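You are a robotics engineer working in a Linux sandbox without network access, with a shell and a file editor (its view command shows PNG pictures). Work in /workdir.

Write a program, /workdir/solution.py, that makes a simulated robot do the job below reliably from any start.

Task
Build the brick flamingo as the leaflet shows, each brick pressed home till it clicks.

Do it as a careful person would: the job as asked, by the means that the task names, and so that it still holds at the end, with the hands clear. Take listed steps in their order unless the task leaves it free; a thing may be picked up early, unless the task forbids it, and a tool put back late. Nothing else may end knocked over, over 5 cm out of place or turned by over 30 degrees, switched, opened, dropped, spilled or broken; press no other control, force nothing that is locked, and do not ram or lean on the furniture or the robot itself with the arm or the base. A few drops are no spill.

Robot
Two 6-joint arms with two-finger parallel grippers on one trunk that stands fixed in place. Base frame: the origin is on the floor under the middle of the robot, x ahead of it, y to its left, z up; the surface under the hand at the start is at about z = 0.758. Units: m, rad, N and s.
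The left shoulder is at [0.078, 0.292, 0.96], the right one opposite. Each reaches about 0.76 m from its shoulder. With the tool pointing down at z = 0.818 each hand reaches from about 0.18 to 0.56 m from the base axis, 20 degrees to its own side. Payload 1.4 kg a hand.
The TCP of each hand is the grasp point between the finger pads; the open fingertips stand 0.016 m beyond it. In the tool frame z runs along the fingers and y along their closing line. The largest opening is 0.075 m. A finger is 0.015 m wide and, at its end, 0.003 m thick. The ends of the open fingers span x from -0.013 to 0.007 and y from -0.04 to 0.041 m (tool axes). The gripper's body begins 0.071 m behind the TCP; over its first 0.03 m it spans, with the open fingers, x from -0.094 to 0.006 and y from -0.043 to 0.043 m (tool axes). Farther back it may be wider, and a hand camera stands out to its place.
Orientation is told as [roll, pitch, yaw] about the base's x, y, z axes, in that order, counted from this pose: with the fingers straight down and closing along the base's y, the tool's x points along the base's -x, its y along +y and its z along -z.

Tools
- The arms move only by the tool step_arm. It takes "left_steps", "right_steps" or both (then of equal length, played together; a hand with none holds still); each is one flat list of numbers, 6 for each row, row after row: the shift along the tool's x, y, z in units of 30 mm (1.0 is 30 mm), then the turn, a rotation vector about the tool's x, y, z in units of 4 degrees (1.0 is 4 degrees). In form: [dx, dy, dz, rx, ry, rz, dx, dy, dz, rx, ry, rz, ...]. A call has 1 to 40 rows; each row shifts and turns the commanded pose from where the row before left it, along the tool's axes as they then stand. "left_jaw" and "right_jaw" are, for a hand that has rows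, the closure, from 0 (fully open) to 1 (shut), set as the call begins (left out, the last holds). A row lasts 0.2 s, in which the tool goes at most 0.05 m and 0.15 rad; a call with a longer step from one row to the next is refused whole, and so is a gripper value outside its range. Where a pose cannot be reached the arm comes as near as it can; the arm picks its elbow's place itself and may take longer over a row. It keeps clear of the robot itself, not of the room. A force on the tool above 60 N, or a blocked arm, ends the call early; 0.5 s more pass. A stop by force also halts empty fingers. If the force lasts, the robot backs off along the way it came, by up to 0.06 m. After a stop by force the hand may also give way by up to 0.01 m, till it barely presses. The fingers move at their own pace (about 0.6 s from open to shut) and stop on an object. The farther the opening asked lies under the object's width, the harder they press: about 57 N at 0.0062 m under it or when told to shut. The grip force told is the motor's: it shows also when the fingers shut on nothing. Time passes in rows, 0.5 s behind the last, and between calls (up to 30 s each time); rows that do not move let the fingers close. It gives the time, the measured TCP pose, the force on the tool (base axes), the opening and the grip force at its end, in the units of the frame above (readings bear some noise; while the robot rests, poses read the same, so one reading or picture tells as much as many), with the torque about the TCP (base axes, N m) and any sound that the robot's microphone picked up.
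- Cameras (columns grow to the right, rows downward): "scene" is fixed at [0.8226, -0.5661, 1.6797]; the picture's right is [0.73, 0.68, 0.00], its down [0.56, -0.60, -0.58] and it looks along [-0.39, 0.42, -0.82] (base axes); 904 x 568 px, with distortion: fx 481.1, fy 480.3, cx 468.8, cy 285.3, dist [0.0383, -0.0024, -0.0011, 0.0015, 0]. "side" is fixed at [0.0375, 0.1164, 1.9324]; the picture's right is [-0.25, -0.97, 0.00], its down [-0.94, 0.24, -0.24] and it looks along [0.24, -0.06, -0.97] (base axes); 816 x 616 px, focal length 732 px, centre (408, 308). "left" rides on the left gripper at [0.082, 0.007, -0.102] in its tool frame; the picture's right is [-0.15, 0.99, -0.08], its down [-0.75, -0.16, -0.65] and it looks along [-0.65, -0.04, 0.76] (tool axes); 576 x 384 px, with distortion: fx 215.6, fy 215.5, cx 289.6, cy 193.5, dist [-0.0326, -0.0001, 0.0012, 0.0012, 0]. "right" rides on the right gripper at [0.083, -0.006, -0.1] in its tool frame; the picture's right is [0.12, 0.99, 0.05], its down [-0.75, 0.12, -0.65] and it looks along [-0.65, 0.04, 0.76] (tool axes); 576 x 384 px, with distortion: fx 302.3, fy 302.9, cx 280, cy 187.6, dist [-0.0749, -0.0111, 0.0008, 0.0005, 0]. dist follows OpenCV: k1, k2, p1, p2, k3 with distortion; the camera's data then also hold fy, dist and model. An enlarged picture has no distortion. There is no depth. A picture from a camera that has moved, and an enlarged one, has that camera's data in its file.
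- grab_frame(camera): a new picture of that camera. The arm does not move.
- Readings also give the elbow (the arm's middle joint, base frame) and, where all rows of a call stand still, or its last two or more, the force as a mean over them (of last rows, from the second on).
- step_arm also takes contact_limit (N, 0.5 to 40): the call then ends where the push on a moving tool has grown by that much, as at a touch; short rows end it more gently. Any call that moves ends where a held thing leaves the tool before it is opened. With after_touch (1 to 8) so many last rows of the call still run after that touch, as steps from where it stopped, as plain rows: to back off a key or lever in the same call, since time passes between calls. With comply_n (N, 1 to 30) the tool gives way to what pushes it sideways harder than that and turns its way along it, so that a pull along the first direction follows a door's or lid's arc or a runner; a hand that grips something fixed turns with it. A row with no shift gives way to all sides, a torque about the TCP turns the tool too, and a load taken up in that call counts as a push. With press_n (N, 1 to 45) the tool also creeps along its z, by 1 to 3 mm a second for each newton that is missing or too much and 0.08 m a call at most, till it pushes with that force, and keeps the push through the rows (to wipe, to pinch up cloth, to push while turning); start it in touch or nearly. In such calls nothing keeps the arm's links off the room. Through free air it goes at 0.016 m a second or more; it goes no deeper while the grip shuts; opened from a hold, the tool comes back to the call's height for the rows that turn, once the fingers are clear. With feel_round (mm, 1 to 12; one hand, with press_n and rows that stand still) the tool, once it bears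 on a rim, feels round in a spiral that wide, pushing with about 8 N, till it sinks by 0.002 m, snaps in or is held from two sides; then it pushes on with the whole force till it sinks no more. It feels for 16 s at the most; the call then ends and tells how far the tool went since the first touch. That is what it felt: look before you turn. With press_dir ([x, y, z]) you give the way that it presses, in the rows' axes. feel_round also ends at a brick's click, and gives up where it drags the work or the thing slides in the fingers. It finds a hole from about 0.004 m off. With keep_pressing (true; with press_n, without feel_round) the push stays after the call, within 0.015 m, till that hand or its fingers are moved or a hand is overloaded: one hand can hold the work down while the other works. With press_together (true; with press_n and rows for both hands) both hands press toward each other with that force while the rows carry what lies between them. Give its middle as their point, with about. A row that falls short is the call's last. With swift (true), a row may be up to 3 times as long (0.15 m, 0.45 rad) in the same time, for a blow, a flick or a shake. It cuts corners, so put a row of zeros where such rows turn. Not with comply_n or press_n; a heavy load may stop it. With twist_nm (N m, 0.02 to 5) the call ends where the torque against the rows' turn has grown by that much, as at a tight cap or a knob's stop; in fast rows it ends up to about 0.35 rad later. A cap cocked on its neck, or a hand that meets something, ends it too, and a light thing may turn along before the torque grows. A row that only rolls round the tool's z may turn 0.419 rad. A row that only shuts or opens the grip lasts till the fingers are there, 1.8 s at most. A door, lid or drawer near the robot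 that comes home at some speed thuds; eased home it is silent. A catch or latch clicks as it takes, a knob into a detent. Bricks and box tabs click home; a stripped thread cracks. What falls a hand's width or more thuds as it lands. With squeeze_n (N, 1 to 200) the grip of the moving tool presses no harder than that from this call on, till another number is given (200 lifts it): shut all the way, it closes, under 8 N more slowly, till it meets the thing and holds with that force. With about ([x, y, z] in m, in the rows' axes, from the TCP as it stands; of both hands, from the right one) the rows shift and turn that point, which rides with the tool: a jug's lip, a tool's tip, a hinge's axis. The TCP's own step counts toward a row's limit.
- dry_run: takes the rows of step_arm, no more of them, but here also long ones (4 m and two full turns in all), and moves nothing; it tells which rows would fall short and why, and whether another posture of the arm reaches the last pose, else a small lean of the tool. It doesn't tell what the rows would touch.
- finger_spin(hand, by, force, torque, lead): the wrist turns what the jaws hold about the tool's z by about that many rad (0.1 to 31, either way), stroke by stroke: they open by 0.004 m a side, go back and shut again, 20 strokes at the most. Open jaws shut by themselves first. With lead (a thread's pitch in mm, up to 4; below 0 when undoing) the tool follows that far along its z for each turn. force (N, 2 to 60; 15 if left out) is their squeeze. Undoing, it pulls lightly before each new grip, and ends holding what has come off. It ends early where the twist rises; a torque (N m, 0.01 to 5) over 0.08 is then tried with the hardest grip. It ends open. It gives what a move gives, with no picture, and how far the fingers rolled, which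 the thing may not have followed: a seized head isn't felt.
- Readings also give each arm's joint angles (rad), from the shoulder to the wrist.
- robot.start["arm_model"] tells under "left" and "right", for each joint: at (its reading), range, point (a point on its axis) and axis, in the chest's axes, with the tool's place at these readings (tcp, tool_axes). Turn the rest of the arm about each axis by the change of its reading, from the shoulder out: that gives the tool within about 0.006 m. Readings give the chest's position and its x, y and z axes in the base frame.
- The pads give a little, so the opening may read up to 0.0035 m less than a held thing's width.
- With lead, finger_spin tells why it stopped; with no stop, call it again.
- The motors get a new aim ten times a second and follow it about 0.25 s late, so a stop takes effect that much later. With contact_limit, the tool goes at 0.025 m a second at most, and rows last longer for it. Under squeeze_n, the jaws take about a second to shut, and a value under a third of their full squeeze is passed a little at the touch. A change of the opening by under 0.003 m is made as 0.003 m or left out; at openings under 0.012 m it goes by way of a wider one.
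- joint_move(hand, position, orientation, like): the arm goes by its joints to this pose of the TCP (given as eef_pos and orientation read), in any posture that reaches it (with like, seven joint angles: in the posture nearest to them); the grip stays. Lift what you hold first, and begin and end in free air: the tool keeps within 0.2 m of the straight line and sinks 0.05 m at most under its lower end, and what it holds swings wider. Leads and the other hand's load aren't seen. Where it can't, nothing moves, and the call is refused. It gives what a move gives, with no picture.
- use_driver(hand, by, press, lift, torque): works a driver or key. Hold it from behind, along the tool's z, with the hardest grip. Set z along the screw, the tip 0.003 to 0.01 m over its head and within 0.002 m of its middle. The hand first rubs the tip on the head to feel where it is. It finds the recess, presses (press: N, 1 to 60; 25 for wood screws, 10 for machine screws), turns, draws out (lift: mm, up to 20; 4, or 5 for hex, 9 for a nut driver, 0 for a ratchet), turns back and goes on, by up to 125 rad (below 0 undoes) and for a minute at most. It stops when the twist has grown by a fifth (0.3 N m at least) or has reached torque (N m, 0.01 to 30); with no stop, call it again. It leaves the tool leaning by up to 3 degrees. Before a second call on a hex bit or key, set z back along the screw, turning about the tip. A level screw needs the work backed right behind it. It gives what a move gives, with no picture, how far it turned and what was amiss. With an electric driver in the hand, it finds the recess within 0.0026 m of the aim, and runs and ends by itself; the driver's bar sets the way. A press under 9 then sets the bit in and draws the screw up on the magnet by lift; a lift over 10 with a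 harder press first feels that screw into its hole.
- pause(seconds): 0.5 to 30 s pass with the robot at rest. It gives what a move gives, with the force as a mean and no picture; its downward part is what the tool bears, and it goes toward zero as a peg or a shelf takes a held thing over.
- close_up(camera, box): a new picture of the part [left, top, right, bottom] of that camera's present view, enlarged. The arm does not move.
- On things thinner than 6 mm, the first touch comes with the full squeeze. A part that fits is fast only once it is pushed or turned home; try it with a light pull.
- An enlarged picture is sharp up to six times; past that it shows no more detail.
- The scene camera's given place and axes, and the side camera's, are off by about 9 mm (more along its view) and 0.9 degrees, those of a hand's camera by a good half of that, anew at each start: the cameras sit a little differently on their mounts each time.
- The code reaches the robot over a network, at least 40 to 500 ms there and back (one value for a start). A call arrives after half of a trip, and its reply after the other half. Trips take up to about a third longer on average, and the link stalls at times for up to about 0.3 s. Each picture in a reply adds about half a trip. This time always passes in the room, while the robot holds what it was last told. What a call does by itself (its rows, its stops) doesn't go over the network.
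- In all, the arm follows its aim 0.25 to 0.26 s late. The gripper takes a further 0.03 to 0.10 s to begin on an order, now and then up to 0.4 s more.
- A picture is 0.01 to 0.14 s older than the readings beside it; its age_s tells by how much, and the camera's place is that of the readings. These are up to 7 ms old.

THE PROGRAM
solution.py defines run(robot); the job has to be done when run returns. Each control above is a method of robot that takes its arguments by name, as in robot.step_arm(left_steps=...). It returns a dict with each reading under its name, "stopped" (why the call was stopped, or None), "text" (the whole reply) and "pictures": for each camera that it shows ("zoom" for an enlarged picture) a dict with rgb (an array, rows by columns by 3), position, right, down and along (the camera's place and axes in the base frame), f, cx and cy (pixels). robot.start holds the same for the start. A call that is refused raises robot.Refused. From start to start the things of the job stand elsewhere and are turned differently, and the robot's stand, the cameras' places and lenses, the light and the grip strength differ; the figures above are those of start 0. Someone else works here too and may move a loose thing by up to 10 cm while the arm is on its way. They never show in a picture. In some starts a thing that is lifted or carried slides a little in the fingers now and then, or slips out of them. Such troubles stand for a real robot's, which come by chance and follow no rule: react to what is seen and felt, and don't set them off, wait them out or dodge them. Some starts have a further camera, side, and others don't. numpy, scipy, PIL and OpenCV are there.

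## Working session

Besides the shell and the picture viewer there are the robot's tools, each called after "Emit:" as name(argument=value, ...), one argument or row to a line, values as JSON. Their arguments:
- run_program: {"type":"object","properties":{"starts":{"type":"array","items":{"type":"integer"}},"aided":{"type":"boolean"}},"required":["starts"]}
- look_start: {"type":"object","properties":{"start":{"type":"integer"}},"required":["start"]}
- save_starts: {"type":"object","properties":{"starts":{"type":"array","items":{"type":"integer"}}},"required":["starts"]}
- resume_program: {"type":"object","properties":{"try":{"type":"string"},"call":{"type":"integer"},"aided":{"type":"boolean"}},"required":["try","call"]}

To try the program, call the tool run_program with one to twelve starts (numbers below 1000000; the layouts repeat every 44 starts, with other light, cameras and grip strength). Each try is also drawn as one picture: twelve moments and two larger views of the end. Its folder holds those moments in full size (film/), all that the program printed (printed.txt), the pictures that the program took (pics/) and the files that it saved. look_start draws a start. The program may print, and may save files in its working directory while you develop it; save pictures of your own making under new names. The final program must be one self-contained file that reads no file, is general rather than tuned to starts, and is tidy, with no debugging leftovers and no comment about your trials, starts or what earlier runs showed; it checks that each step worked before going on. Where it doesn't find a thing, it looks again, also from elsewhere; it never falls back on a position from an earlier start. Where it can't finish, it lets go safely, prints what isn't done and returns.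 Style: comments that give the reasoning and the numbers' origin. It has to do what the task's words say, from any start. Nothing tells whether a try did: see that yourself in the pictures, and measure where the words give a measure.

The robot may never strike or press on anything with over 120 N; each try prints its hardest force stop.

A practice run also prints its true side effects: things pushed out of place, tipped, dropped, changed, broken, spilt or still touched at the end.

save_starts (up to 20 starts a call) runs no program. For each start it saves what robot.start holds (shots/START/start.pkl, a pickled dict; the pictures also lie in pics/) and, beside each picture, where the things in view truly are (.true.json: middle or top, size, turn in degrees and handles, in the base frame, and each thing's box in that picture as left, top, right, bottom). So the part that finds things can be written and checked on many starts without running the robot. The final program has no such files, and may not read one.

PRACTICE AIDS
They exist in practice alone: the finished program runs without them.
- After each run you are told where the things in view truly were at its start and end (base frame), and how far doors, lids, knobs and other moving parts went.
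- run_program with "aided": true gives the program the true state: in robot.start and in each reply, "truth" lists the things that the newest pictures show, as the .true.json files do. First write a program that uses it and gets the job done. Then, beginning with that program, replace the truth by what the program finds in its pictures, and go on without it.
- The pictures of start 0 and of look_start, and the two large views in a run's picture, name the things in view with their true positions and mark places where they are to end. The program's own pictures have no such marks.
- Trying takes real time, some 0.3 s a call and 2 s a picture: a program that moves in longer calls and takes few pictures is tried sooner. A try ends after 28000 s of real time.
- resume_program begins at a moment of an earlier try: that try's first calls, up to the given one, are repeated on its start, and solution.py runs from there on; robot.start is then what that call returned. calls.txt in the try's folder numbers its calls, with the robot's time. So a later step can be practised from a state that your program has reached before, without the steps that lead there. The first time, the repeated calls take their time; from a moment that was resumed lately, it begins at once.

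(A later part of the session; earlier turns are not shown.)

```bash
cd /workdir && cat src/i_look.py src/j_join.py
```

```text
from h_plan import *


# ----------------------------------------------------------------------------
# Moving about and looking for things
# ----------------------------------------------------------------------------

class GiveUp(Exception):
    """The job cannot be finished."""


def overlap(shape, T, other, U):
    """Whether two bricks would stand in each other."""
    return any((np.abs(apply(inv(A) @ B, 0.6 * b.sole + b.middle) - a.middle) < np.r_[a.half, 14 * MM]).all(1).any()
               for a, A, b, B in ((shape, T, other, U), (other, U, shape, T)))


def resting(T):
    """A tilt under a few degrees is the picture's error rather than the brick's."""
    return upright(T) if tilt_of(T) < 5 * DEG else T


class Lookout:
    def __init__(self, robot):
        self.arms = [Arm(robot, hand) for hand in ("left", "right")]
        self.cameras = [FixedCamera(robot, name) for name in ("scene", "side") if name in robot.start["pictures"]]
        self.mishaps = Interrupted, robot.Refused
        self.bench, self.surveyed = Bench(), False
        self.active = None                   # one arm works while the other stands aside
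        self.last_seen = None                # where the next brick went missing

    def park(self, arm):
        self.go_near(arm, arm.kin.forward(HOME + [0.7 * arm.side, 0, 0, 0, 0, 0] + arm.offsets))
        arm.anchor()
        self.active = None

    def travel(self, arm, goal, gap=None):
        if self.active not in (None, arm):
            self.park(self.active)
        self.active = arm
        if arm.adrift:
            arm.anchor()
        arm.follow(best_path(self.bench, arm, goal, gap or arm.gap), gap=gap)

    def go_near(self, arm, goal, gap=None):
        """To look, or to stand aside, it does no harm to fall a little short."""
        try:
            self.travel(arm, goal, gap)
        except Interrupted as why:
            trace("   fell short", why)  # DEV
            if norm((arm.pose - goal)[:3, 3]) > 0.1:
                arm.glide(arm.above(arm.pose, 2 * LIFT))
                self.travel(arm, goal, gap)

    def nearer_arm(self, place):
        return min(self.arms, key=lambda arm: norm(place - arm.kin.base) - 0.05 * (arm is self.active))

    def survey(self):
        """Calibrate the arms, and find the plate, the bricks and what is in the way."""
        bench = self.bench
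        for arm in self.arms:
            self.park(arm)
            for swing in (0.3, 0, 0.7):
                if arm.find_fingers():
                    break
                arm.follow([HOME + [swing * arm.side, 0, 0, 0, 0, 0]], gap=WIDEST)    # another background
        self.find_build()
        bench.table = bench.plate[2, 3]
        self.calibrate_arms()
        views = []
        for arm in self.arms[::-1]:
            for swing, pitch in ((-0.8, 0), (-0.8, 0.45), (0, 0.45), (0, 0), (0.8, 0), (0.8, 0.45)):
                self.go_near(arm, arm.kin.forward(np.array([swing * arm.side, 0, 0.1, -0.15 - pitch, 0, 0]) + arm.offsets))
                picture = arm.look(ball(arm.pose[:3, 3], 1))
                views.append((picture, clear_part(arm, picture)))
        bench.chart(views)
        self.search([shape for shape, _ in FLAMINGO[1:]])
        bench.take_stock()
        self.surveyed = True

    def calibrate_arms(self):
        bench, views = self.bench, []
        for arm in self.arms:
            poses = viewpoints(bench, arm, bench.plate[:3, 3], 0.36)
            for batch in np.array_split(unlike(arm, poses[:60], 12), 2):
                if sum(view[0] is arm for view in views) < 5:
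                    for pose in sorted(batch, key=lambda pose: arm.kin.inverse(pose)[5]):
                        self.go_near(arm, pose)
                        fit = self.sight_build(arm, 1.5)
                        if fit:
                            views.append((arm, arm.read, fit.pose))
        if any(sum(view[0] is arm for view in views) < 3 for arm in self.arms):
            raise GiveUp("the base plate could not be seen well enough to calibrate the arms")
        bench.plate = calibrate(views)
        bench.table = bench.plate[2, 3]

    def sight_build(self, arm, margin):
        """The fit of the model in a picture from where the hand is, or None.
        Only a plate that is seen whole is sure not to be off by a stud."""
        bench, guess = self.bench, self.bench.plate
        screens = [(arm.held.shape, inv(arm.mount) @ arm.held.pose)] if arm.held else []
        for _ in range(2):
            picture = arm.look(apply(guess, BASE.corners), margin)
            fit = recognise_build(picture, bench.table, bench.built, bench.plate, screens)
            if fit and picture.inside(picture.project(apply(fit.pose, BASE.corners)), -5).all():
                return fit
            guess, margin = (picture.camera @ fit.pose, 1.5) if fit else (guess, 2.3)
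        return None

    def check_build(self, arm, tries=3):
        """Look where the model stands now; tells whether it was seen."""
        bench = self.bench
        for pose in unlike(arm, viewpoints(bench, arm, bench.plate[:3, 3], 0.3)[:25], tries):
            self.go_near(arm, pose)
            fit = self.sight_build(arm, 1.25)
            if fit:
                bench.plate = upright(arm.camera @ fit.pose)
                return True
        return False

    def find_build(self):
        """Look for the plate all over the middle of the table."""
        bench = self.bench
        last = shift(0.46, 0, bench.table) if bench.plate is None else bench.plate
        for step in sorted(lattice([-0.12, 0, 0.12], [-0.36, -0.18, 0, 0.18, 0.36], [0]), key=norm):
            bench.plate = shift(*step) @ last
            holder = [arm for arm in self.arms if arm.held]
            if self.check_build(holder[0] if holder else self.nearer_arm(bench.plate[:3, 3]), 1):
                return
        raise GiveUp("the base plate was not found")

    def take_in(self, picture, place, radius, expected=None):
        """Note the bricks that a hand's picture shows round a place. An expected
        brick that isn't there is forgotten."""
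        bench = self.bench
        area, furniture = place[:2] + [[-radius], [radius]], bench.relief(without=bench.loose, parts=[])
        # At the picture's border, the end of a long brick would pass for a short one.
        seen = [(s.evidence, Brick(s.shape, resting(s.pose))) for s in recognise(picture, place[2], area)
                if picture.inside(picture.project(apply(s.fit.pose, ball(s.shape.middle, s.shape.reach + 6 * MM)))).all()
                and np.abs(s.pose[:2, 3] - place[:2]).max() < radius - s.shape.reach - 5 * MM
                and s.pose[2, 3] > read_map(furniture, s.pose[:3, 3]) - 15 * MM]     # not one of the leaflet's drawings
        if expected:
            bench.loose.remove(expected)
            alike = [brick.pose for _, brick in seen if brick.shape is expected.shape
                     and norm((brick.pose - expected.pose)[:3, 3]) < 25 * MM]
            guess = alike[0] if alike else picture.camera @ locate(
                picture, [(expected.shape, np.eye(4))], expected.pose, 7 * MM).pose
            again = Sighting(picture, expected.shape, nearest_turn(expected.shape, guess, expected.pose))
            trace("   again", expected.shape.name, again.score, again.shape is expected.shape, (again.pose - expected.pose)[:3, 3] / MM, tilt_of(again.pose) / DEG, [(b.shape.name, e) for e, b in seen], again.evidence)  # DEV
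            if again.shape is expected.shape:
                # From behind, a slope looks like a narrow brick; a tie goes to the earlier view.
                expected.pose = resting(again.pose)
                seen.append((1.3 * again.evidence, expected))
        for _, brick in sorted(seen, key=lambda option: -option[0]):
            known = [(other.shape, other.pose) for other in bench.loose]
            known += [(shape, bench.plate @ slot) for shape, slot in bench.built[1:]]
            spare = sum(shape is brick.shape for shape, _ in FLAMINGO[len(bench.built):])
            if spare and not any(overlap(brick.shape, brick.pose, *other) for other in known):
                bench.loose.append(brick)
                if brick is not expected: trace("   new", brick.shape.name, brick.pose[:3, 3] / MM, yaw_of(brick.pose) / DEG, tilt_of(brick.pose) / DEG)  # DEV

    def inspect(self, place, expected=None, choice=0):
        """Take a close look at a place; another choice gives another viewpoint."""
        arm = self.nearer_arm(place)
        poses = unlike(arm, viewpoints(self.bench, arm, place, 0.3)[:20], choice + 1)
        if len(poses):
            self.go_near(arm, poses[-1], WIDEST)
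            self.take_in(arm.look(ball(place, 0.085), 1.0), place, 0.13, expected)

    def glimpses(self):
        """(shape, place) of what the fixed cameras show, roughly."""
        if self.active:
            self.park(self.active)
        for camera in self.cameras:
            found = []
            for middle in lattice([0.3, 0.5, 0.7], np.linspace(-0.57, 0.57, 5), [self.bench.table]):
                corners = middle + lattice([-0.125, 0.125], [-0.17, 0.17], [0.01])
                found += [(s.shape, s.pose[:3, 3])
                          for s in recognise(camera.look(corners), self.bench.table, corners[[0, -1], :2])]
            yield from sorted(found, key=lambda glimpse: glimpse[1][1])

    def search(self, shapes, near=None):
        """Look till these bricks are known: first where one was last, then where
        the fixed cameras show some, then all over the table."""
        bench = self.bench

        def missing():
            known = [brick.shape for brick in bench.loose]
            return {shape for shape in shapes if known.count(shape) < shapes.count(shape)}

        def places():
            if near is not None:
                for step in sorted(lattice(*[[-0.09, 0, 0.09]] * 2, [0]), key=norm):
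                    yield np.r_[near[:2], bench.table] + step, None, 0
                    if not step.any() and norm((near - bench.plate[:3, 3])[:2]) < 0.1:      # it may lie on the model
                        for shape, slot in bench.built[:1:-1]:
                            yield apply(bench.plate @ slot, shape.studs.top * EZ), None, 0
            for choice in (0, 1):
                for shape, place in self.glimpses():
                    if shape.colour in {shape.colour for shape in missing()} and not any(
                            brick.shape is shape and norm(brick.pose[:3, 3] - place) < 0.04 for brick in bench.loose):
                        yield place, None, choice
                for brick in list(bench.loose):          # one may have been taken for another
                    if brick in bench.loose and brick.shape.colour in {shape.colour for shape in missing()}:
                        yield brick.pose[:3, 3], brick, 1 + choice
                for y in np.arange(-0.7, 0.71, 0.14) + 0.07 * choice:
                    for x in np.arange(0.22, 0.8, 0.11) + 0.05 * choice:
                        yield np.array([x, y, bench.table]), None, 0

        where = places()
        while missing():
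            look = next(where, None)
            if look is None:
                break
            self.inspect(*look)
        trace("search done, missing", [shape.name for shape in missing()])  # DEV
from i_look import *


# ----------------------------------------------------------------------------
# Setting a held brick on its studs and pressing it home
# ----------------------------------------------------------------------------

HOVER = 8 * MM            # a brick this far over its place is just clear of the studs
CATCH = 0.8 * MM          # the studs' bevels draw in a brick that is no farther off ...
CAUGHT = 3.6 * MM         # ... and it then sinks below this height over its place
TOUCH = 3.0               # N; enough to rest on something
SWING, SHOULDER = np.eye(6)[:2]
# A swing of each joint (rad) that is sure to make it slide both ways; it raises the hand.
WIND_UP = np.array([18, -20, -65, 45, 36, 36]) * 1e-3
# Pushes (N), each with its place (mm) along the brick: a tight one is rocked
# home. Push fits take up to 38 N, and the robot stops by itself at 60.
PUSHES = (12, 0), (26, 0), (40, 0), (40, -5), (40, 5), (47, 0)


def off_by(shape, T):
    """How far the worst corner of a brick is beside its place."""
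    return np.linalg.norm((apply(T, shape.sole) - shape.sole)[:, :2], axis=1).max()


def push_point(step, aside):
    """Where to push on this step's brick, on the plate. Beyond the legs it would pry the tower off."""
    point = seat_of(step) + aside * MM * EX
    if point[2] > BRICK_HEIGHT:
        point[0] = np.clip(point[0], -2 * PITCH + 3 * MM, 3 * PITCH - 3 * MM)
    return point


class Joining:
    """The loose plate slides more easily than a brick on its studs, so a miss
    can't be rubbed out. It is measured and mended in the air."""

    def __init__(self, bench, arm, slot):
        self.bench, self.arm, self.slot, self.shape = bench, arm, slot, arm.held.shape
        self.clicks = arm.clicks
        self.off = shift(z=LIFT)             # the brick's frame in that of its place
        self.bias = np.zeros(3)              # what the pictures are found to add to that
        self.level = bench.plate[2, 3]
        # A neighbour in the same layer is passed at a distance.
        last, beside = bench.built[-1][0], (slot - bench.built[-1][1])[:3, 3]
        touching = abs(beside[0]) < self.shape.half[0] + last.half[0] + 2 * MM and abs(beside[2]) < MM
        self.away = 10 * MM * np.sign(beside[0]) * touching * EX

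    @property
    def home(self):
        return self.arm.clicks > self.clicks and self.caught and self.off[2, 3] < STUD_HEIGHT / 2

    @property
    def caught(self):
        return self.off[2, 3] < CAUGHT and off_by(self.shape, self.off) < 3 * CATCH

    def tool_for(self, share, height):
        """The tool pose that holds the brick over its place, with a share of the distance to a neighbour."""
        T = self.bench.plate @ shift(*share * self.away) @ self.slot @ inv(self.arm.held.pose)
        if self.arm.ease(shift(z=HOVER) @ T) < 0:
            raise Interrupted("the brick's place is out of reach with this grip")
        return self.arm.above(T, height)

    def measure(self):
        """Take the brick and its place from one picture, so that the errors of
        the arm and of the camera's mount drop out."""
        bench, arm, shape = self.bench, self.arm, self.shape
        place, brick = bench.plate @ self.slot, arm.pose @ arm.held.pose
        # The plate at the tower's foot fixes the tower's distance best.
        picture = arm.look(np.vstack([ball(apply(brick, shape.middle), shape.reach + 5 * MM),
                                      ball(place[:3, 3], 35 * MM), ball(np.r_[place[:2, 3], self.level], 48 * MM)]), 1.0)
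        parts = [(part, inv(self.slot) @ T) for part, T in bench.built]
        beside = [(part, inv(picture.camera) @ place @ T) for part, T in parts if T[2, 3] > -MM]
        held = locate(picture, [(shape, np.eye(4))], brick, 2 * MM, beside)
        # A brick that has caught may have lifted the model along, or set it down again.
        guesses = place, brick @ inv(self.off), shift(z=self.level - bench.plate[2, 3]) @ place
        model = best_fit((locate(picture, parts, guess, radius, [(shape, held.pose)])
                          for radius in (6 * MM, 13 * MM) for guess in guesses), 0.7)
        if (inv(model.pose) @ held.pose)[2, 3] < BRICK_HEIGHT:
            # Its lower rim is now hidden, or merges with the brick under it, and would
            # mislead; so its distance and turn are kept as they were seen in free air.
            sight = np.r_[unit(inv(held.pose)[:3, 3]), 0, 0, 0] / (0.02 * MM)
            steady = locate(picture, [(shape, np.eye(4))], brick, 2 * MM, beside,
                            belief(2 * MM, 0.05 * DEG) + np.outer(sight, sight))
            held = steady if steady.score > held.score - 0.15 else held
        keep("measure", n=arm.robot.n, step=len(bench.built), slot=self.slot, held=held.pose, model=model.pose, mount=arm.mount, gap=arm.gap, camera=picture.camera)  # DEV
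        trace("   measure", held.score, model.score, "off", mmdeg(inv(model.pose) @ held.pose), "slip", mmdeg(inv(arm.held.pose) @ arm.mount @ held.pose)[[0, 2, 4]], "place", mmdeg(inv(place) @ picture.camera @ model.pose)[[0, 1, 2, 5]], "F", arm.force[2])  # DEV
        if min(held.score, model.score) < 0.4:
            raise Interrupted("the brick or the model is not where it was")
        arm.held.pose, self.off = arm.mount @ held.pose, shift(*-self.bias) @ inv(model.pose) @ held.pose
        bench.plate = upright(picture.camera @ model.pose) @ inv(self.slot)

    def way_up(self):
        """Commands that lift the brick off; the shoulder goes first, so that it doesn't rub."""
        arm = self.arm
        low, top = arm.kin.inverse(np.array([self.tool_for(0, HOVER), self.tool_for(1, LIFT)]))
        return arm.leading(arm.joints - 0.008 * SHOULDER + np.outer([0, 0.15, 1], top - low))

    def line_up(self, command, aim):
        """Hover where the shoulder alone can lower the brick to the aim, as friction
        then keeps the other joints still, and lower it. Gives the command for that
        hover, and how far the brick landed from where it was expected.

        A small correction would be swallowed by friction or end in a jerk. So each
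        one repeats the whole approach, on which the joints lag as they did before.
        """
        arm = self.arm
        low, side, top = arm.kin.inverse(np.array([self.tool_for(0, HOVER), self.tool_for(1, HOVER + 8 * MM),
                                                   self.tool_for(1, LIFT)]))
        approach = np.array([top + WIND_UP, top, side, low]) - low
        for attempt in range(14):
            arm.send(np.vstack([self.way_up() if attempt else arm.sent, command + approach]), 7 * MM)
            self.measure()
            if self.caught:
                return command, 0
            place = arm.pose @ arm.held.pose @ inv(self.off) @ shift(*aim)
            turns = np.linspace(-0.01, 0.06, 141)
            # The swing joint creeps on a little the way it came.
            postures = arm.joints - 0.0007 * SWING + np.outer(turns, SHOULDER)
            lowered = inv(place) @ arm.kin.forward(postures) @ arm.held.pose
            touch = np.abs(lowered[:, 2, 3] - STUD_HEIGHT).argmin()
            miss = off_by(self.shape, lowered[touch])
            trace("   hover", attempt, "miss", miss / MM, mmdeg(shift(*aim) @ lowered[touch]), "resid", (arm.read - command) * 1000)  # DEV
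            if miss < CATCH * (0.9 + 0.08 * attempt) and tilt_of(lowered[touch]) < (1 + 0.1 * attempt) * DEG:
                arm.send([command + (turns[touch] + TOUCH * arm.bearing(arm.pose, place[:3, 3])) * SHOULDER], 3 * MM)
                trace("   landed")  # DEV
                self.measure()
                return command, ((self.off - lowered[touch])[:3, 3] - aim) * [1, 1, 0]
            if attempt > 2 and miss > 8 * MM:
                break
            change = arm.kin.inverse(place @ shift(z=STUD_HEIGHT) @ inv(arm.held.pose)) - arm.joints
            change += 0.0007 * SWING - SHOULDER * (HOVER - STUD_HEIGHT) / norm((place[:3, 3] - arm.kin.base)[:2])
            command = command + change * (1 if miss > 2.5 * MM else 0.7)
        raise Interrupted(f"the {self.shape.name} could not be lined up with its studs")

    def press(self):
        """Push ever harder till the brick clicks, as long as it may be on its studs."""
        arm, bench = self.arm, self.bench
        drop = self.off[2, 3] + bench.plate[2, 3] - self.level
        rest = arm.read + (arm.sent - arm.read).clip(-FRICTION, FRICTION)
        rest += arm.kin.inverse(shift(z=-drop) @ arm.pose) - arm.joints
        for force, aside in PUSHES:
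            if self.home or not self.caught and (force > 30 or off_by(self.shape, self.off) > 2 * CATCH):
                break
            point = apply(bench.plate, push_point(len(bench.built), aside))
            arm.send([rest + force * arm.bearing(arm.pose, point)] * 3 + [rest], 7 * MM)
            trace("   press", force, "click" * (arm.clicks > self.clicks))  # DEV
            self.measure()
        return rest

    def run(self):
        """Gives the command that leaves the hand at the seated brick without a load."""
        arm = self.arm
        self.measure()
        self.level = self.bench.plate[2, 3]
        command = arm.kin.inverse(self.tool_for(0.3, HOVER + 4 * MM)) - arm.offsets - np.sign(WIND_UP) * FRICTION
        # The pictures may err by some tenths of a millimetre; each miss tells where not to aim.
        aims = lattice(*[np.linspace(-2, 2, 21) * MM] * 2, [0])
        chance, drift = bell(aims, CATCH), 0
        for _ in range(8):
            command, slid = self.line_up(command, aims[chance.argmax()] - drift)
            drift = (drift + slid) / 2
            rest = self.press()
            if self.caught:
                keep("home", n=arm.robot.n, clicked=self.home)  # DEV
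                return rest
            # On top of the studs the brick's true height is known; pictures err along the line of sight.
            excess, sight = self.off[2, 3] - STUD_HEIGHT, unit((inv(arm.held.pose) @ arm.mount)[:3, 3])
            error = sight * excess * sight[2] / (sight[2] ** 2 + 0.2) * (abs(excess) < 1.6 * MM)
            self.bias += error
            chance *= 1 - 0.8 * bell(aims - (self.off[:3, 3] - error) * [1, 1, 0], CATCH)
            arm.send(self.way_up(), 7 * MM)
            self.measure()
        raise Interrupted(f"the {self.shape.name} did not go onto its studs")
```

```bash
cd /workdir && cat src/c_fit.py src/d_find.py
```

```text
from b_shapes import *


# ----------------------------------------------------------------------------
# Pictures, and fitting shapes to their edges
# ----------------------------------------------------------------------------

def told_frame(data):
    """A camera's frame as its data give it: x right, y down, z along the view."""
    axes = np.array([data["right"], data["down"], data["along"]], float).T
    return frame(Rotation.from_matrix(axes).as_matrix(), data["position"])


def picture_from(data, camera=None, screens=()):
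    centre = data["cx"] - 0.5, data["cy"] - 0.5        # counted from the first pixel's middle
    return Picture(data["rgb"], data["f"], centre, told_frame(data) if camera is None else camera, screens)


class Picture:
    """An undistorted picture."""

    def __init__(self, rgb, f, centre, camera, screens=()):
        self.rgb = np.asarray(rgb, np.float32)
        self.size = np.array(self.rgb.shape[1::-1])
        self.f, self.centre = f, np.asarray(centre, float)
        self.camera = camera                  # best known frame of the camera in the room
        self.screens = list(screens)          # (solid, frame in the camera) of what rides in front
        self.cache = {}

    def project(self, points):
        return points[..., :2] / np.maximum(points[..., 2:], 1e-3) * self.f + self.centre

    def rays(self, pixels):
        xy = (np.asarray(pixels, float) - self.centre) / self.f
        return np.concatenate([xy, np.ones_like(xy[..., :1])], -1)

    def inside(self, pixels, margin=2):
        return ((pixels >= margin) & (pixels <= self.size - 1 - margin)).all(-1)

    def smooth(self, sigma):
        if sigma not in self.cache:
            self.cache[sigma] = cv2.GaussianBlur(self.rgb, (0, 0), sigma)
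        return self.cache[sigma]

    def faint(self, brightness):
        """The colour change per pixel at which an edge begins to count."""
        return 1.2 + 0.012 * brightness

    def directions(self, spread):
        """Edge direction at each pixel as (cos, sin) of twice its angle, so that
        light-to-dark equals dark-to-light; near zero where there is no edge."""
        key = ("directions", spread)
        if key not in self.cache:
            image = self.smooth(0.8)
            gx, gy = (cv2.Scharr(image, -1, *d, scale=1 / 32) for d in ((1, 0), (0, 1)))
            xx, yy, xy = (gx * gx).sum(2), (gy * gy).sum(2), (gx * gy).sum(2)
            power = xx + yy
            scale = 0.6 * power + 0.4 * cv2.GaussianBlur(power, (0, 0), 1.5)
            scale += (1.5 * self.faint(image.mean(2))) ** 2
            field = np.dstack([(xx - yy) / scale, 2 * xy / scale])
            self.cache[key] = cv2.GaussianBlur(field, (0, 0), spread) if spread else field
        return self.cache[key]


def sample(image, pixels):
    """Image values at an (n, m, 2) array of pixel positions."""
    return cv2.remap(image, np.asarray(pixels, np.float32), None, cv2.INTER_LINEAR,
                     borderMode=cv2.BORDER_REPLICATE)


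class Outline:
    """The visible edges of a rigid group of bricks.

    parts: (shape, frame in the group) pairs; pose: the group in the camera
    frame; screens: (solid, frame in the camera) pairs that may stand in front.
    """

    def __init__(self, picture, parts, pose, screens=(), most=2500):
        self.picture = picture
        eye, found = inv(pose)[:3, 3], []
        for index, (shape, T) in enumerate(parts):
            points, tangents, on_stud = shape.edges(apply(inv(T), eye))
            found.append((apply(T, points), tangents @ T[:3, :3].T, on_stud,
                          np.full(len(points), index)))
        points, tangents, on_stud, part = (np.concatenate(column) for column in zip(*found))
        keep = np.flatnonzero(picture.inside(picture.project(apply(pose, points))))
        others = [(solid, inv(pose) @ T) for solid, T in [*screens, *picture.screens]]
        for solid, T in others + (list(parts) if len(parts) > 1 else []):
            keep = keep[~solid.hides(apply(inv(T), points[keep]), apply(inv(T), eye))]
        self.share = len(keep) / max(len(points), 1)
        if len(keep) > most:
            keep = keep[np.linspace(0, len(keep) - 1, most).astype(int)]
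        self.points, self.tangents = points[keep], tangents[keep]
        self.on_stud, self.part = on_stud[keep], part[keep]

    def __len__(self):
        return len(self.points)

    def draw(self, pose):
        """Pixels, edge normals, and weights that discount foreshortened edges."""
        X, t = apply(pose, self.points), self.tangents @ pose[:3, :3].T
        along = t[:, :2] - X[:, :2] / X[:, 2:] * t[:, 2:]
        weight = np.minimum(np.linalg.norm(along, axis=1), 1)
        return self.picture.project(X), unit(along)[:, ::-1] * [1, -1], weight

    def agreement(self, pose, offsets=((0, 0),), spread=0):
        """How well each point's edge direction matches the picture's, from -1
        to 1, for each pixel offset; and the points' weights."""
        pixels, normals, weight = self.draw(pose)
        field = sample(self.picture.directions(spread), pixels[:, None] + np.asarray(offsets))
        nx, ny = normals[:, :1], normals[:, 1:]
        return field[..., 0] * (nx * nx - ny * ny) + field[..., 1] * 2 * nx * ny, weight

    def score(self, pose, chosen=slice(None)):
        """Mean agreement: about 0 by chance, above 0.4 for a good fit."""
        if len(self.points[chosen]) < 10:
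            return 0.0
        match, weight = self.agreement(pose)
        return float(weight[chosen] @ match[chosen, 0] / weight[chosen].sum())

    def slide(self, pose, radius, step=2.0):
        """The best (score, pose) among shifts across the view within radius (m)."""
        if len(self) < 10:
            return 0.0, pose
        middle = apply(pose, self.points.mean(0))
        reach = max(radius * self.picture.f / middle[2], step)
        grid = np.arange(-int(reach / step), int(reach / step) + 1) * step
        offsets = np.stack(np.meshgrid(grid, grid), -1).reshape(-1, 2)
        offsets = offsets[np.hypot(*offsets.T) <= reach + step / 2]
        match, weight = self.agreement(pose, offsets, step / 2)
        scores = weight @ match / weight.sum()
        best = int(scores.argmax())
        return float(scores[best]), shift(*offsets[best] * middle[2] / self.picture.f) @ pose

    def nearby_edges(self, pixels, normals, reach):
        """Offsets along each normal at which the picture has an edge, with
        their strengths between 0 and 1."""
        steps = np.arange(-reach - 2, reach + 3, dtype=float)
        line = pixels[:, None] + steps[:, None] * normals[:, None]
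        side = normals[:, None, ::-1] * [1.2, -1.2]
        image = self.picture.smooth(0.7)
        left, middle, right = (sample(image, line + k * side) for k in (-1, 0, 1))
        profile = (left + middle + right) / 3
        slope = np.linalg.norm(profile[:, 2:] - profile[:, :-2], axis=2) / 2
        before, here, after = slope[:, :-2], slope[:, 1:-1], slope[:, 2:]
        crosswise = np.linalg.norm(right - left, axis=2)[:, 2:-2] / 2.4
        faint = self.picture.faint(profile[:, 2:-2].mean(2))
        strength = here ** 2 / (here ** 2 + 3 * crosswise ** 2 + (1.5 * faint) ** 2)
        strength *= ((here > before) & (here >= after)) * strength
        strength *= np.sqrt(here / (here.max(1, keepdims=True) + 1e-6))
        fraction = (before - after) / (2 * np.minimum(before - 2 * here + after, -1e-6))
        return steps[2:-2] + np.clip(fraction, -0.5, 0.5), strength


def belief(*spreads):
    """Information matrix for standard deviations of a frame's six freedoms."""
    return np.diag(1 / np.square(np.hstack([np.broadcast_to(s, 3) for s in spreads])))


class Fit:
    """Refines the pose of a group of bricks until its edges lie on the picture's.

    prior is a (pose, information) pair in the group's own axes. Each round
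    looks for edges near the drawn ones and narrows how far they may be off.
    """

    def __init__(self, picture, parts, pose, screens=(), prior=None, blur=3.0):
        expected, trust = prior or (pose, belief(20 * MM, 10 * DEG))
        self.pose, self.information = pose, np.zeros((6, 6))
        self.outline = Outline(picture, parts, pose, screens)
        for count, width in enumerate(np.geomspace(blur, 0.7, 5)):
            if count == 3:
                self.outline = Outline(picture, parts, self.pose, screens)
            if len(self.outline) < 20:
                break
            self.improve(width, expected, trust)
        self.score = self.outline.score(self.pose)

    def improve(self, width, expected, trust):
        outline = self.outline
        pixels, normals, weight = outline.draw(self.pose)
        offsets, strength = outline.nearby_edges(pixels, normals, int(2 * width + 2))
        X = apply(self.pose, outline.points)
        push = np.c_[normals, -(normals * X[:, :2]).sum(1) / X[:, 2]] * outline.picture.f / X[:, 2:]
        push = push @ self.pose[:3, :3]
        J = np.c_[push, np.cross(outline.points, push)]
        # Neighbouring points share their errors (bevels, shadows), so each
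        # counts as if it were uncertain by a pixel plus 0.3 mm.
        weight = weight / (1 + width ** 2 / 2 + (0.3 * MM * outline.picture.f / X[:, 2]) ** 2)
        to_prior, step = to_twist(inv(self.pose) @ expected), np.zeros(6)
        for _ in range(6):
            chance = strength * np.exp(-0.5 * ((offsets - (J @ step)[:, None]) / width) ** 2)
            chance /= chance.sum(1, keepdims=True) + 0.15
            self.information = J.T @ (J * (weight * chance.sum(1))[:, None])
            pull = J.T @ (weight * (chance * offsets).sum(1))
            step = np.linalg.solve(self.information + trust, pull + trust @ to_prior)
        self.pose = self.pose @ from_twist(step)
from c_fit import *


# ----------------------------------------------------------------------------
# Finding bricks: studs first, then the shape that carries them
# ----------------------------------------------------------------------------

WORK_AREA = np.array([[0.10, -0.80], [0.92, 0.80]])   # the table within the arms' reach
MAP_STEP = 0.6 * MM                                   # pixel size of the view from above

# Hue (degrees), saturation, and logarithm of the brightness against the surroundings:
# as the cameras usually show them, and how much light and colour cast make them vary.
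COLOURS = {"pink": [(-22, 0.39, 0), (13, 0.08, 0.4)], "red": [(2, 0.76, -0.6), (7, 0.09, 0.4)],
           "orange": [(21, 0.8, -0.35), (6, 0.11, 0.4)], "green": [(75, 0.65, -0.4), (10, 0.13, 0.4)],
           "blue": [(208, 0.45, -0.1), (12, 0.1, 0.4)], "white": [(30, 0.09, 0.2), (90, 0.07, 0.3)],
           "black": [(30, 0.15, -1.3), (90, 0.12, 0.35)]}
FORMS = list({shape.build: shape for shape in SHAPES[1:]}.values())     # one of each, whatever its colour


def on_level(picture, pixels, height):
    """Where the rays through these pixels meet a level plane."""
    rays = unit(picture.rays(pixels)) @ picture.camera[:3, :3].T
    eye = picture.camera[:3, 3]
    return eye + rays * (height - eye[2]) / np.minimum(rays[..., 2:], -0.3)


def lens(f, centre):
    return np.array([[f, 0, centre[0]], [0, f, centre[1]], [0, 0, 1]])


def from_above(picture, height, area):
    """The picture as its camera would take it when turned straight down, where
    all stud tops at this height are circles of one size. None if it shows
    nothing of the area."""
    seen = on_level(picture, lattice(*[np.linspace(0, n, 5) for n in picture.size]), height)[:, :2]
    low, high = np.maximum(seen.min(0), area[0]), np.minimum(seen.max(0), area[1])
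    if (high - low).min() < 2 * PITCH:
        return None
    eye = picture.camera[:3, 3]
    camera = frame(np.diag([1.0, -1.0, -1.0]), eye)
    f, centre = (eye[2] - height) / MAP_STEP, np.array([eye[0] - low[0], high[1] - eye[1]]) / MAP_STEP
    warp = lens(picture.f, picture.centre) @ (inv(picture.camera) @ camera)[:3, :3] @ inv(lens(f, centre))
    source = picture.smooth(0.7) if picture.f > 1.5 * f else picture.rgb
    rgb = cv2.warpPerspective(source, warp, tuple(((high - low) / MAP_STEP).astype(int)),
                              flags=cv2.INTER_LINEAR | cv2.WARP_INVERSE_MAP)
    return Picture(rgb, f, centre, camera)


def find_studs(view):
    """Middles and strengths of the double rings that hollow studs show from
    above; the middles as x + iy, in pixels from the point under the camera."""
    y, x = np.mgrid[-11:12, -11:12]
    radius, angle = np.hypot(x, y), np.arctan2(y, x)
    rings = sum(np.exp(-0.5 * ((radius - r / MAP_STEP) / 0.7) ** 2) / r
                for r in (STUD_RADIUS - STUD_BEVEL, HOLE_RADIUS - STUD_BEVEL))
    field = view.directions(0)
    match = sum(cv2.filter2D(field[..., k], -1, rings / rings.sum() * wave(2 * angle))
                for k, wave in enumerate((np.cos, np.sin)))
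    rows, columns = np.nonzero((match > 0.33) & (match == cv2.dilate(match, np.ones((21, 21)))))
    return (np.c_[columns, rows] - view.centre) @ [1, -1j], match[rows, columns]


def stud_grids(studs, strength):
    """Groups of studs that stand on one square grid, each as {cell: stud's index}."""
    pitch = PITCH / MAP_STEP
    pairs = np.argwhere(np.triu(np.abs(np.abs(studs[:, None] - studs) / pitch - 1) < 0.17))
    taken = set()
    for i, j in sorted(pairs, key=lambda pair: -strength[pair].min()):
        if i in taken or j in taken:
            continue
        grid, queue, step = {0j: i, 1 + 0j: j}, [0j, 1 + 0j], studs[j] - studs[i]
        for cell in queue:
            for way in (1, 1j, -1, -1j):
                here = studs[grid[cell]]
                ahead = here - studs[grid[cell - way]] if cell - way in grid else step * way
                miss = np.abs(studs - here - ahead)
                if cell + way not in grid and miss.min() < 0.17 * pitch and miss.argmin() not in grid.values():
                    grid[cell + way] = miss.argmin()
                    queue.append(cell + way)
        if len(grid) > 2:
            taken.update(grid.values())
        yield grid


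def kind_of(form, outline, pose):
    """Of the bricks with this form, the one whose colour lies inside the outline; or None."""
    picture, pixels = outline.picture, outline.draw(pose)[0]
    # Most weight goes to the sides: tops mirror the lamps and look pale.
    rim = pixels[~outline.on_stud]
    rgb, around = (np.median(sample(picture.rgb, [rim + share * (rim.mean(0) - rim) for share in shares]),
                             axis=(0, 1), keepdims=True) for shares in ((0.1, 0.2, 0.35), (-0.3, -0.6)))
    hue, saturation, _ = cv2.cvtColor(rgb / 255, cv2.COLOR_RGB2HSV)[0, 0]
    values = np.array([wrap(hue - 60, 360) + 60, saturation, np.log((rgb.mean() + 1) / (around.mean() + 1))])
    odd = {name: np.square((values - usual) / spread).sum() for name, (usual, spread) in COLOURS.items()}
    kind = min((kind for kind in SHAPES if kind.build == form.build), key=lambda kind: odd[kind.colour])
    return kind if odd[kind.colour] < min(*odd.values(), 17) + 8 else None


def placements(grid, studs, strength, view, forms):
    """The (shape, frame in the room) pairs that would explain a grid of studs."""
    options = []
    for shape in forms:
        own = shape.studs.centres @ [1, 1j]
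        cells = np.round((own - own[0]) / PITCH)
        for way in (1, 1j, -1, -1j)[:4 // shape.symmetry]:
            for origin in {seen - cell * way for seen in grid for cell in cells}:
                pairs = [(k, grid[at]) for k, at in enumerate(origin + cells * way) if at in grid]
                if len(pairs) >= 2:
                    mine, theirs = np.array(pairs).T
                    support = strength[theirs].sum() - 0.3 * len(pairs) - 0.1 * (len(own) - len(pairs))
                    options.append((support, shape, own[mine], studs[theirs]))
    options.sort(key=lambda option: -option[0])
    for support, shape, own, seen in options[:8]:
        if support > options[0][0] - 0.3:
            # The grid's apparent size tells how far below the camera it lies.
            gain, origin = np.linalg.lstsq(np.vander(own, 2), seen, rcond=None)[0]
            middle = origin / abs(gain)
            place = view.camera[:3, 3] + [middle.real, middle.imag, -view.f / abs(gain) - shape.studs.top]
            yield shape, shift(*place) @ turn(EZ * np.angle(gain))


class Sighting:
    """A brick as one picture shows it; its shape is None where the picture doesn't bear it out."""

    def __init__(self, picture, form, guess):
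        pose = inv(picture.camera) @ guess
        trust = belief(15 * MM, np.array([6, 6, 10]) * DEG)
        self.fit = fit = Fit(picture, [(form, np.eye(4))], pose, prior=(pose, trust))
        self.pose = picture.camera @ fit.pose
        self.score = min(fit.outline.score(fit.pose, part) for part in (fit.outline.on_stud, ~fit.outline.on_stud))
        # Summed over the edges, so that a whole brick beats a part of itself.
        self.evidence = (fit.score - 0.4) * len(fit.outline)
        # Seen edge-on, any long line would pass for a row of studs.
        steep = unit(inv(fit.pose)[:3, 3] - form.height * EZ)[2] > np.sin(24 * DEG)
        good = self.score > 0.5 and steep and fit.outline.share > 0.45
        self.shape = kind_of(form, fit.outline, fit.pose) if good else None


def at_height(picture, guess, height):
    """The guess moved along its line of sight to this height; None if that is far.
    From afar a grid's size says little; the table's height says more."""
    eye = picture.camera[:3, 3]
    ray = guess[:3, 3] - eye
    if abs(height - guess[2, 3]) < 0.12 * abs(ray[2]) and unit(ray)[2] < -0.4:
        return frame(guess[:3, :3], eye + ray * (height - eye[2]) / ray[2])
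    return None


def recognise(picture, table, area=WORK_AREA):
    """All bricks that lie studs up in a picture, best first."""
    view = from_above(picture, table + 22 * MM, area)
    if view is None:
        return []
    studs, strength = find_studs(view)
    found = []
    for grid in stud_grids(studs, strength):
        ranked = []
        for shape, guess in placements(grid, studs, strength, view, FORMS if len(grid) <= 16 else []):
            guess = at_height(picture, guess, np.clip(guess[2, 3], table - 8 * MM, table + 12 * MM))
            if guess is not None:
                pose = inv(picture.camera) @ guess
                score, pose = Outline(picture, [(shape, np.eye(4))], pose, most=400).slide(pose, 1 * MM, 1.5)
                ranked.append((score, shape, picture.camera @ pose))
        ranked.sort(key=lambda option: -option[0])
        tried = [Sighting(picture, shape, guess) for score, shape, guess in ranked[:4]
                 if score > max(0.2, 0.6 * ranked[0][0])]
        found += sorted((sighting for sighting in tried if sighting.shape), key=lambda sighting: sighting.evidence)[-1:]
    return sorted(found, key=lambda sighting: -sighting.evidence)


def locate(picture, parts, guess, radius, screens=(), trust=None):
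    """Fit a group of bricks that lies within radius of a guessed frame in the room."""
    pose = inv(picture.camera) @ guess
    step = max(2.0, radius * picture.f / pose[2, 3] / 12)
    pose = Outline(picture, parts, pose, screens, most=700).slide(pose, radius, step)[1]
    prior = None if trust is None else (pose, trust)
    rough = Fit(picture, parts, pose, screens, prior, blur=max(3.0, 1.2 * MM * picture.f / pose[2, 3]))
    return Fit(picture, parts, rough.pose, screens, prior, blur=1.5)


def best_fit(fits, enough):
    """The first of the fits that scores well enough, or else the best."""
    tried = []
    for fit in fits:
        tried.append(fit)
        if fit.score > enough:
            break
    return max(tried, key=lambda fit: fit.score)


def recognise_build(picture, table, parts, like, screens=()):
    """The fit of the base plate and the parts on it, wherever in the picture; or None."""
    view = from_above(picture, table + BASE.studs.top, WORK_AREA)
    if view is None:
        return None
    studs, strength = find_studs(view)
    guesses = [at_height(picture, guess, np.clip(guess[2, 3], table - 30 * MM, table + 30 * MM))
               for grid in stud_grids(studs, strength) if len(grid) > 12
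               for _, guess in placements(grid, studs, strength, view, [BASE])]
    fits = [locate(picture, parts, nearest_turn(BASE, guess, like) @ way, 2 * MM, screens)
            for guess in guesses if guess is not None for way in BASE.turns[:1 + (len(parts) > 2)]]
    # One stud off, most studs still match; the plate's rim does not.
    rims = [fit.outline.score(fit.pose, ~fit.outline.on_stud) for fit in fits]
    trace("   build", [(fit.score, rim) for fit, rim in zip(fits, rims)])  # DEV
    good = [(fit.score + rim, fit) for fit, rim in zip(fits, rims) if min(fit.score, rim) > 0.45]
    return max(good, key=lambda option: option[0])[1] if good else None
```

```bash
cd /workdir && cat dev/show.sh dev/sum.sh dev/use.sh dev/ed.py; cat dev/pics.py | head -40; dev/show.sh 027_start8 100 230 200 | head -150
```

```text
#!/bin/bash
# show.sh RUN FROM TO [width]
awk -v a=$2 -v b=$3 '{n=substr($1,2)+0} n>=a&&n<=b' /workdir/runs/$1/out.txt | grep -v "   build\|search done" | sed -E 's/ resid.*//; s/ +/ /g; s/([0-9]\.[0-9])[0-9]+/\1/g' | cut -c1-${4:-150}
#!/bin/bash
for d in /workdir/runs/$1*; do echo -n "$(basename $d): "; grep -aE "BUILT|INTERR|tight|put |top press|twist -?[12]|^#[0-9]* slide|clearing|fell short|rake|upset" $d/out.txt | sed -E 's/ BUILT /:B/; s/INTERRUPTED the //; s/(put) .*/\1/; s/pick .*(twist [-0-9]*).*/\1/; s/ \[.*//' | cut -c2-75 | paste -sd'|' ; done
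#!/bin/bash
# use.sh            -> solution.py runs the dev program from the start
# use.sh RUN CALL   -> solution.py resumes from the state kept at that call
cd /workdir
if [ -z "$1" ]; then B="    M.run(robot)"; else B="    robot.n=$2; devtools.restore('$1',$2,M.Builder).build()"; fi
cat > solution.py <<X
import os; os.environ['OMP_NUM_THREADS']=os.environ['OPENBLAS_NUM_THREADS']='1'
import sys; sys.path.insert(0,'/workdir/dev')
from rig import Log
import devtools, cv2, $(ls src/[a-z]_*.py | tail -1 | xargs basename | sed s/.py//) as M
cv2.setNumThreads(1)
def run(robot):
    robot=devtools.S.robot=Log(robot)
$B
X
def sub(f,a,b):
    f='/workdir/src/'+[x for x in __import__('os').listdir('/workdir/src') if x.startswith(f+'_') and x.endswith('.py')][0]
    s=open(f).read(); assert s.count(a)==1,(f,a,s.count(a)); open(f,'w').write(s.replace(a,b))

def cut(f,a,b,new=''):
    """replace from a up to (not including) b"""
    import glob
    f=glob.glob(f'/workdir/src/{f}_*.py')[0]; s=open(f).read(); assert s.count(a)==1,(a,s.count(a)); i=s.index(a); j=s.index(b,i) if b else len(s); open(f,'w').write(s[:i]+new+s[j:]); return s[i:j]
"""pics.py OUT RUN:N ... -> montage of logged pictures, with the fits drawn where it was a 'measure'"""
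import sys; sys.path.insert(0,'/workdir/dev')
from viz import *
ims=[]; cache={}
for a in sys.argv[2:]:
    run,n=a.split(':'); raw=n.endswith('r'); n=int(n.rstrip('r'))
    if run not in cache: cache={run:(calls(run),{k['n']:k for k in notes(run,'measure')})}
    C,M=cache[run]; pic=picture_from(zoom(C,n)); items=[]
    if n in M and not raw:
        k=M[n]; pic.screens=[(Jaws(k['gap']),inv(k['mount']))]; sh=FLAMINGO[k['step']][0]
        parts=[(s,inv(k['slot'])@T) for s,T in FLAMINGO[:k['step']]]
        items=[(Outline(pic,[(sh,np.eye(4))],k['held']),k['held']),(Outline(pic,parts,k['model'],[(sh,k['held'])]),k['model'])]
    im=cv2.resize(overlay(pic,items),(576,384),interpolation=cv2.INTER_AREA); cv2.putText(im,a,(5,18),0,.55,(0,255,255),1,cv2.LINE_AA); ims.append(im)
w=2 if len(ims)<=4 else 3
while len(ims)%w: ims.append(ims[0]*0)
cv2.imwrite(sys.argv[1],np.vstack([np.hstack(ims[i:i+w]) for i in range(0,len(ims),w)]))
#100 new pink 2x6 brick [581 407 757] -86.8 0
#102 new pink 2x2 plate [488 409 758] -85.1 0
#104 new orange round brick [330 416 753] -36.5 0
#110 new pink round brick [369 550 754] -84.4 0
#112 new orange round brick [530 574 753] -58.9 0
#112 facing [0.4 0.9 2.3 1.0 2.4 3.9 2.4 4.1 3.9 4.2 3.9 inf inf inf inf]
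#112 facing [4.6 1.5 0.6 2.1 0.7 2.5 4.5 2.6 1.3 4.2 1.3 3.3 3.9 2.8 3.9]
#112 -- state, built 0 t 187 cpu 23.8
#112 slide plan 0.5 [-50 20 0.0] 0.4 14 0
#112 slide [-50 20 0.0] left 2.3 [8.0 8.0 16] 12
#115 over plate 1.0 [0.9 -0.3 1.7 -0.0 0.0 -0.0]
#120 on plate [0.5 -0.7 0.0 -0.0 0.1 0.1]
#121 pinched 40.5 [0.2 -0.5 -0.2 0.0 0.1 0.1]
#127 slid to [495 90 755] 100
#127 facing [2.7 0.4 0.2 0.4 0.3 0.7 1.5 0.7 0.4 1.0 0.6 1.1 1.9 1.8 1.9]
#127 facing [0.2 0.3 0.4 0.3 0.5 0.8 0.7 1.0 0.9 1.1 0.9 2.3 2.3 4.1 3.9]
#127 -- state, built 0 t 211 cpu 25.1
#127 slide plan 0.4 [0.0 0.0 0.0] 0.4 5.5 0
#127 plan (5.4)
#127 pick right green 2x2 plate [454 -215 758] lean [30] twist 0 pad [0.0 -0.0 13] [0.1 0.4 0.6 -1.5 0.1 0.2]
#131 again green 2x2 plate 0.8 True [3.4 1.9 -1.1] 0.3 ((green 2x2 plate 127)) 127
#133 down 0.8 [-0.9 0.8 -0.8] [-1.3 -1.6 2.2]
#136 settled [0.8 -0.1 0.0]
#139 hold 0.9 [1.7 0.3 0.6 0.1 -0.4 -0.2] 30.6
#139 deliver [inf 4.7 inf inf] inf
#141 attach right green 2x2 plate [0.6 1.1 -0.6 -0.9 -0.2 -0.4] lean 30.5
#143 hold 0.9 [-0.0 -0.0 0.0 0.0 0.0 0.0] 30.6
#144 measure 0.9 0.9 off [-3.3 -6.6 35 -0.2 1.1 0.8] slip [-0.4 -0.1 0.3] place [0.0 5.7 -1.0 -0.5] F 0.6
#146 measure 0.9 0.8 off [0.5 1.0 13 0.1 0.1 -0.3] slip [0.0 -0.0 -0.0] place [0.7 -0.4 -0.4 0.0] F 0.8
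#146 hover 0 miss 4.1 [2.9 2.6 4.2 0.5 -0.6 -0.3]
#148 measure 0.9 0.8 off [-0.6 -1.3 7.6 -0.2 0.2 0.4] slip [0.0 -0.0 -0.0] place [-0.1 -0.0 0.1 0.0] F 1.5
#148 hover 1 miss 0.6 [0.2 -0.4 4.2 -0.1 -0.1 0.3]
#149 landed
#150 measure 0.8 0.8 off [-0.4 -0.8 4.1 -0.5 1.0 -0.7] slip [0.0 -0.0 -0.0] place [-3.6 -1.5 -0.5 0.8] F 3.1
#151 press 12 
#152 measure 0.8 0.8 off [-0.5 -0.7 4.3 -0.5 1.5 -1.4] slip [-0.0 0.0 -0.0] place [-3.1 -0.0 0.6 0.3] F 1.3
#154 press 26 
#155 measure 0.9 0.8 off [-0.0 -0.1 2.7 0.1 -0.7 0.2] slip [0.6 0.2 -2.5] place [-0.0 -0.2 -0.4 -1.5] F 1.4
#156 INTERRUPTED the right arm stopped: stopped in row 40 (right hand): the arm was blocked (hand on something outside); the commanded pose is now the measured one
#157 -- state, built 0 t 329 cpu 28.4
#158 hold 0.8 [-0.0 0.0 0.0 0.0 0.6 -0.2] 30.6
#158 deliver [inf 8.1 inf inf] inf
#213 put back
```

```bash
cd /workdir && cat dev/rig.py dev/devtools.py; sed -n 154,160p runs/027_start8/calls.txt | cut -c1-400; grep -a "blocked\|stopped" runs/027*/out.txt runs/02[3-6]*/out.txt | cut -c1-260
```

```text
"""dev helpers: logging proxy and a plain arm driver"""
import sys, pickle, time, numpy as np
sys.path.insert(0,'/workdir/src')
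from a_geom import *
np.set_printoptions(precision=2,suppress=True,linewidth=170)
class Log:
    def __init__(s,robot):
        s.robot=robot; s.start=robot.start; s.Refused=robot.Refused; s.f=open('log.pkl','wb'); s.g=open('notes.pkl','wb'); s.n=0
        pickle.dump(('start',{},robot.start),s.f)
    def note(s,tag,data): pickle.dump((tag,data),s.g); s.g.flush()
    def __getattr__(s,name):
        def call(**k):
            r=getattr(s.robot,name)(**k); s.n+=1
            pickle.dump((name,k,dict(r,pictures={c:dict(p,rgb=None,png=cv2.imencode('.jpg',np.asarray(p['rgb'])[...,::-1],[cv2.IMWRITE_JPEG_QUALITY,98,cv2.IMWRITE_JPEG_SAMPLING_FACTOR,cv2.IMWRITE_JPEG_SAMPLING_FACTOR_444])[1]) for c,p in (r.get('pictures') or {}).items()},n=s.n)),s.f); s.f.flush(); return r
        return call
def read_log(d):
    out=[]
    with open(f'/workdir/runs/{d}/log.pkl','rb') as f:
        while True:
            try: out.append(pickle.load(f))
            except EOFError: return out
def pose(r,h): return frame(Rotation.from_euler('xyz',r[h+'_orientation']).as_matrix(),r[h+'_eef_pos'])@FINGERS_DOWN
class Plain:
    def __init__(s,robot,h):
        s.robot=robot; s.h=h
        st=robot.start
        am=st.get('arm_model') or pickle.load(open('/workdir/shots/0/start.pkl','rb'))['arm_model']
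        s.kin=Kinematics(am[h],[0,0,.96]); s.C=pose(st,h); s.M=s.C.copy(); s.r=st
    def send(s,path,jaw=None,**k):
        rows=[]; p=s.C
        for T in path:
            v=to_twist(inv(p)@T); p=T; rows+=list(v[:3]/.03)+list(v[3:]/(4*DEG))
        k[s.h+'_steps']=[float(x) for x in rows]
        if jaw is not None: k[s.h+'_jaw']=jaw
        s.r=s.robot.step_arm(**k); s.C=p.copy(); s.M=pose(s.r,s.h); return s.r
    def line(s,T,step=.035,ang=.12):
        v=to_twist(inv(s.C)@T); n=int(max(1,np.ceil(norm(v[:3])/step),np.ceil(norm(v[3:])/ang)))
        return [blend(s.C,T,(i+1)/n) for i in range(n)]
    def go(s,T,step=.035,**k): return s.send(s.line(T,step),**k)
    def err(s,T=None):
        T=s.C if T is None else T
        return np.r_[(s.M[:3,3]-T[:3,3])/MM, rotvec_of(s.M@inv(T))/DEG]
def tool(x,y,z,yaw=0,pitch=0,roll=0): return shift(x,y,z)@turn(EZ*yaw*DEG)@turn(EY*pitch*DEG)@turn(EX*roll*DEG)@FINGERS_DOWN
def project(p,X):
    d=np.asarray(X)-p['position']; z=d@p['along']
    return np.stack([p['cx']+p['f']*(d@p['right'])/z,p['cy']+p['f']*(d@p['down'])/z],-1)

def notes(d,tag):
    with open(f'/workdir/runs/{d}/notes.pkl','rb') as f:
        while True:
            try: t,k=pickle.load(f)
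            except EOFError: return
            if t==tag: yield k
def calls(d): return {r.get('n',i):(name,k,r) for i,(name,k,r) in enumerate(read_log(d))}
def zoom(C,n):
    p=C[n][2]['pictures']['zoom']; return dict(p,rgb=cv2.imdecode(p['png'],1)[...,::-1]) if 'png' in p else p
"""tracing used only by lines marked DEV"""
import pickle, time, numpy as np, cv2
np.set_printoptions(precision=2,suppress=True,linewidth=200)
class S: out=None; robot=None; t0=time.time(); n=0; quiet=False
def fmt(a):
    if isinstance(a,(float,np.floating)): return '%.3g'%a if abs(a)<100 else '%.0f'%a
    if isinstance(a,np.ndarray) and a.ndim==1 and a.dtype.kind=='f': return '['+' '.join('%.2f'%v if abs(v)<10 else '%.0f'%v for v in a)+']'
    if isinstance(a,(list,tuple)): return '('+' '.join(fmt(v) for v in a)+')'
    return str(a)
def trace(*a):
    if S.robot is None:
        if not S.quiet: print(*map(fmt,a))
        return
    if S.out is None: S.out=open('out.txt','w')
    print('#%d'%S.robot.n,*map(fmt,a),file=S.out,flush=True)
def keep(tag,**data):
    """store data; pictures are stored by the number of the call that took them"""
    if S.robot is not None: S.robot.note(tag,data)
def mmdeg(T):
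    return np.r_[T[:3,3]*1000,np.degrees(cv2.Rodrigues(T[:3,:3])[0].ravel())]
import zlib, io, sys
class P(pickle.Pickler):
    def persistent_id(s,o):
        if o is S.robot: return 'robot'
        if o is S.robot.Refused: return 'refused'
        if type(o).__name__=='Shape': return o.name
class U(pickle.Unpickler):
    def persistent_load(s,k):
        import b_shapes
        return S.robot if k=='robot' else getattr(S.robot,'Refused',KeyError) if k=='refused' else {x.name:x for x in b_shapes.SHAPES}[k]
def checkpoint(job):
    if S.robot is None: return
    b=io.BytesIO(); P(b).dump(job.__dict__); keep('state',n=S.robot.n,blob=zlib.compress(b.getvalue(),1)); trace('-- state, built',len(job.bench.built)-1,'t',time.time()-S.t0,'cpu',time.process_time())
def restore(run,n,cls):
    from rig import notes
    blob=[k['blob'] for k in notes(run,'state') if k['n']==n or n is None][-1]
    job=cls.__new__(cls); job.__dict__.update(U(io.BytesIO(zlib.decompress(blob))).load()); return job
154 299.4 s step_arm
155 299.8 s close_up
156 309.8 s step_arm
157 311.6 s step_arm
158 312.2 s close_up
159 314.0 s joint_move
160 316.4 s step_arm
runs/027_start20/out.txt:#285 INTERRUPTED the left arm stopped: stopped in row 2 (left hand): the held thing left the tool; the commanded pose is now the measured one
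runs/027_start21/out.txt:#20    fell short the left arm stopped: ['left hand out of reach, approached as far as the arm can']
runs/027_start8/out.txt:#156 INTERRUPTED the right arm stopped: stopped in row 40 (right hand): the arm was blocked (hand on something outside); the commanded pose is now the measured one
runs/023_start14/out.txt:#707 INTERRUPTED the right arm stopped: stopped in row 40 (right hand): the arm was blocked (hand on something outside); the commanded pose is now the measured one
runs/024_start14/out.txt:#537 INTERRUPTED the left arm stopped: ['left hand out of reach, approached as far as the arm can']
runs/024_start14/out.txt:#541 INTERRUPTED the left arm stopped: ['left hand out of reach, approached as far as the arm can']
runs/024_start14/out.txt:#545 INTERRUPTED the left arm stopped: stopped in row 22 (left hand): the arm was blocked (arm near the robot's body); the commanded pose is now the measured one
```

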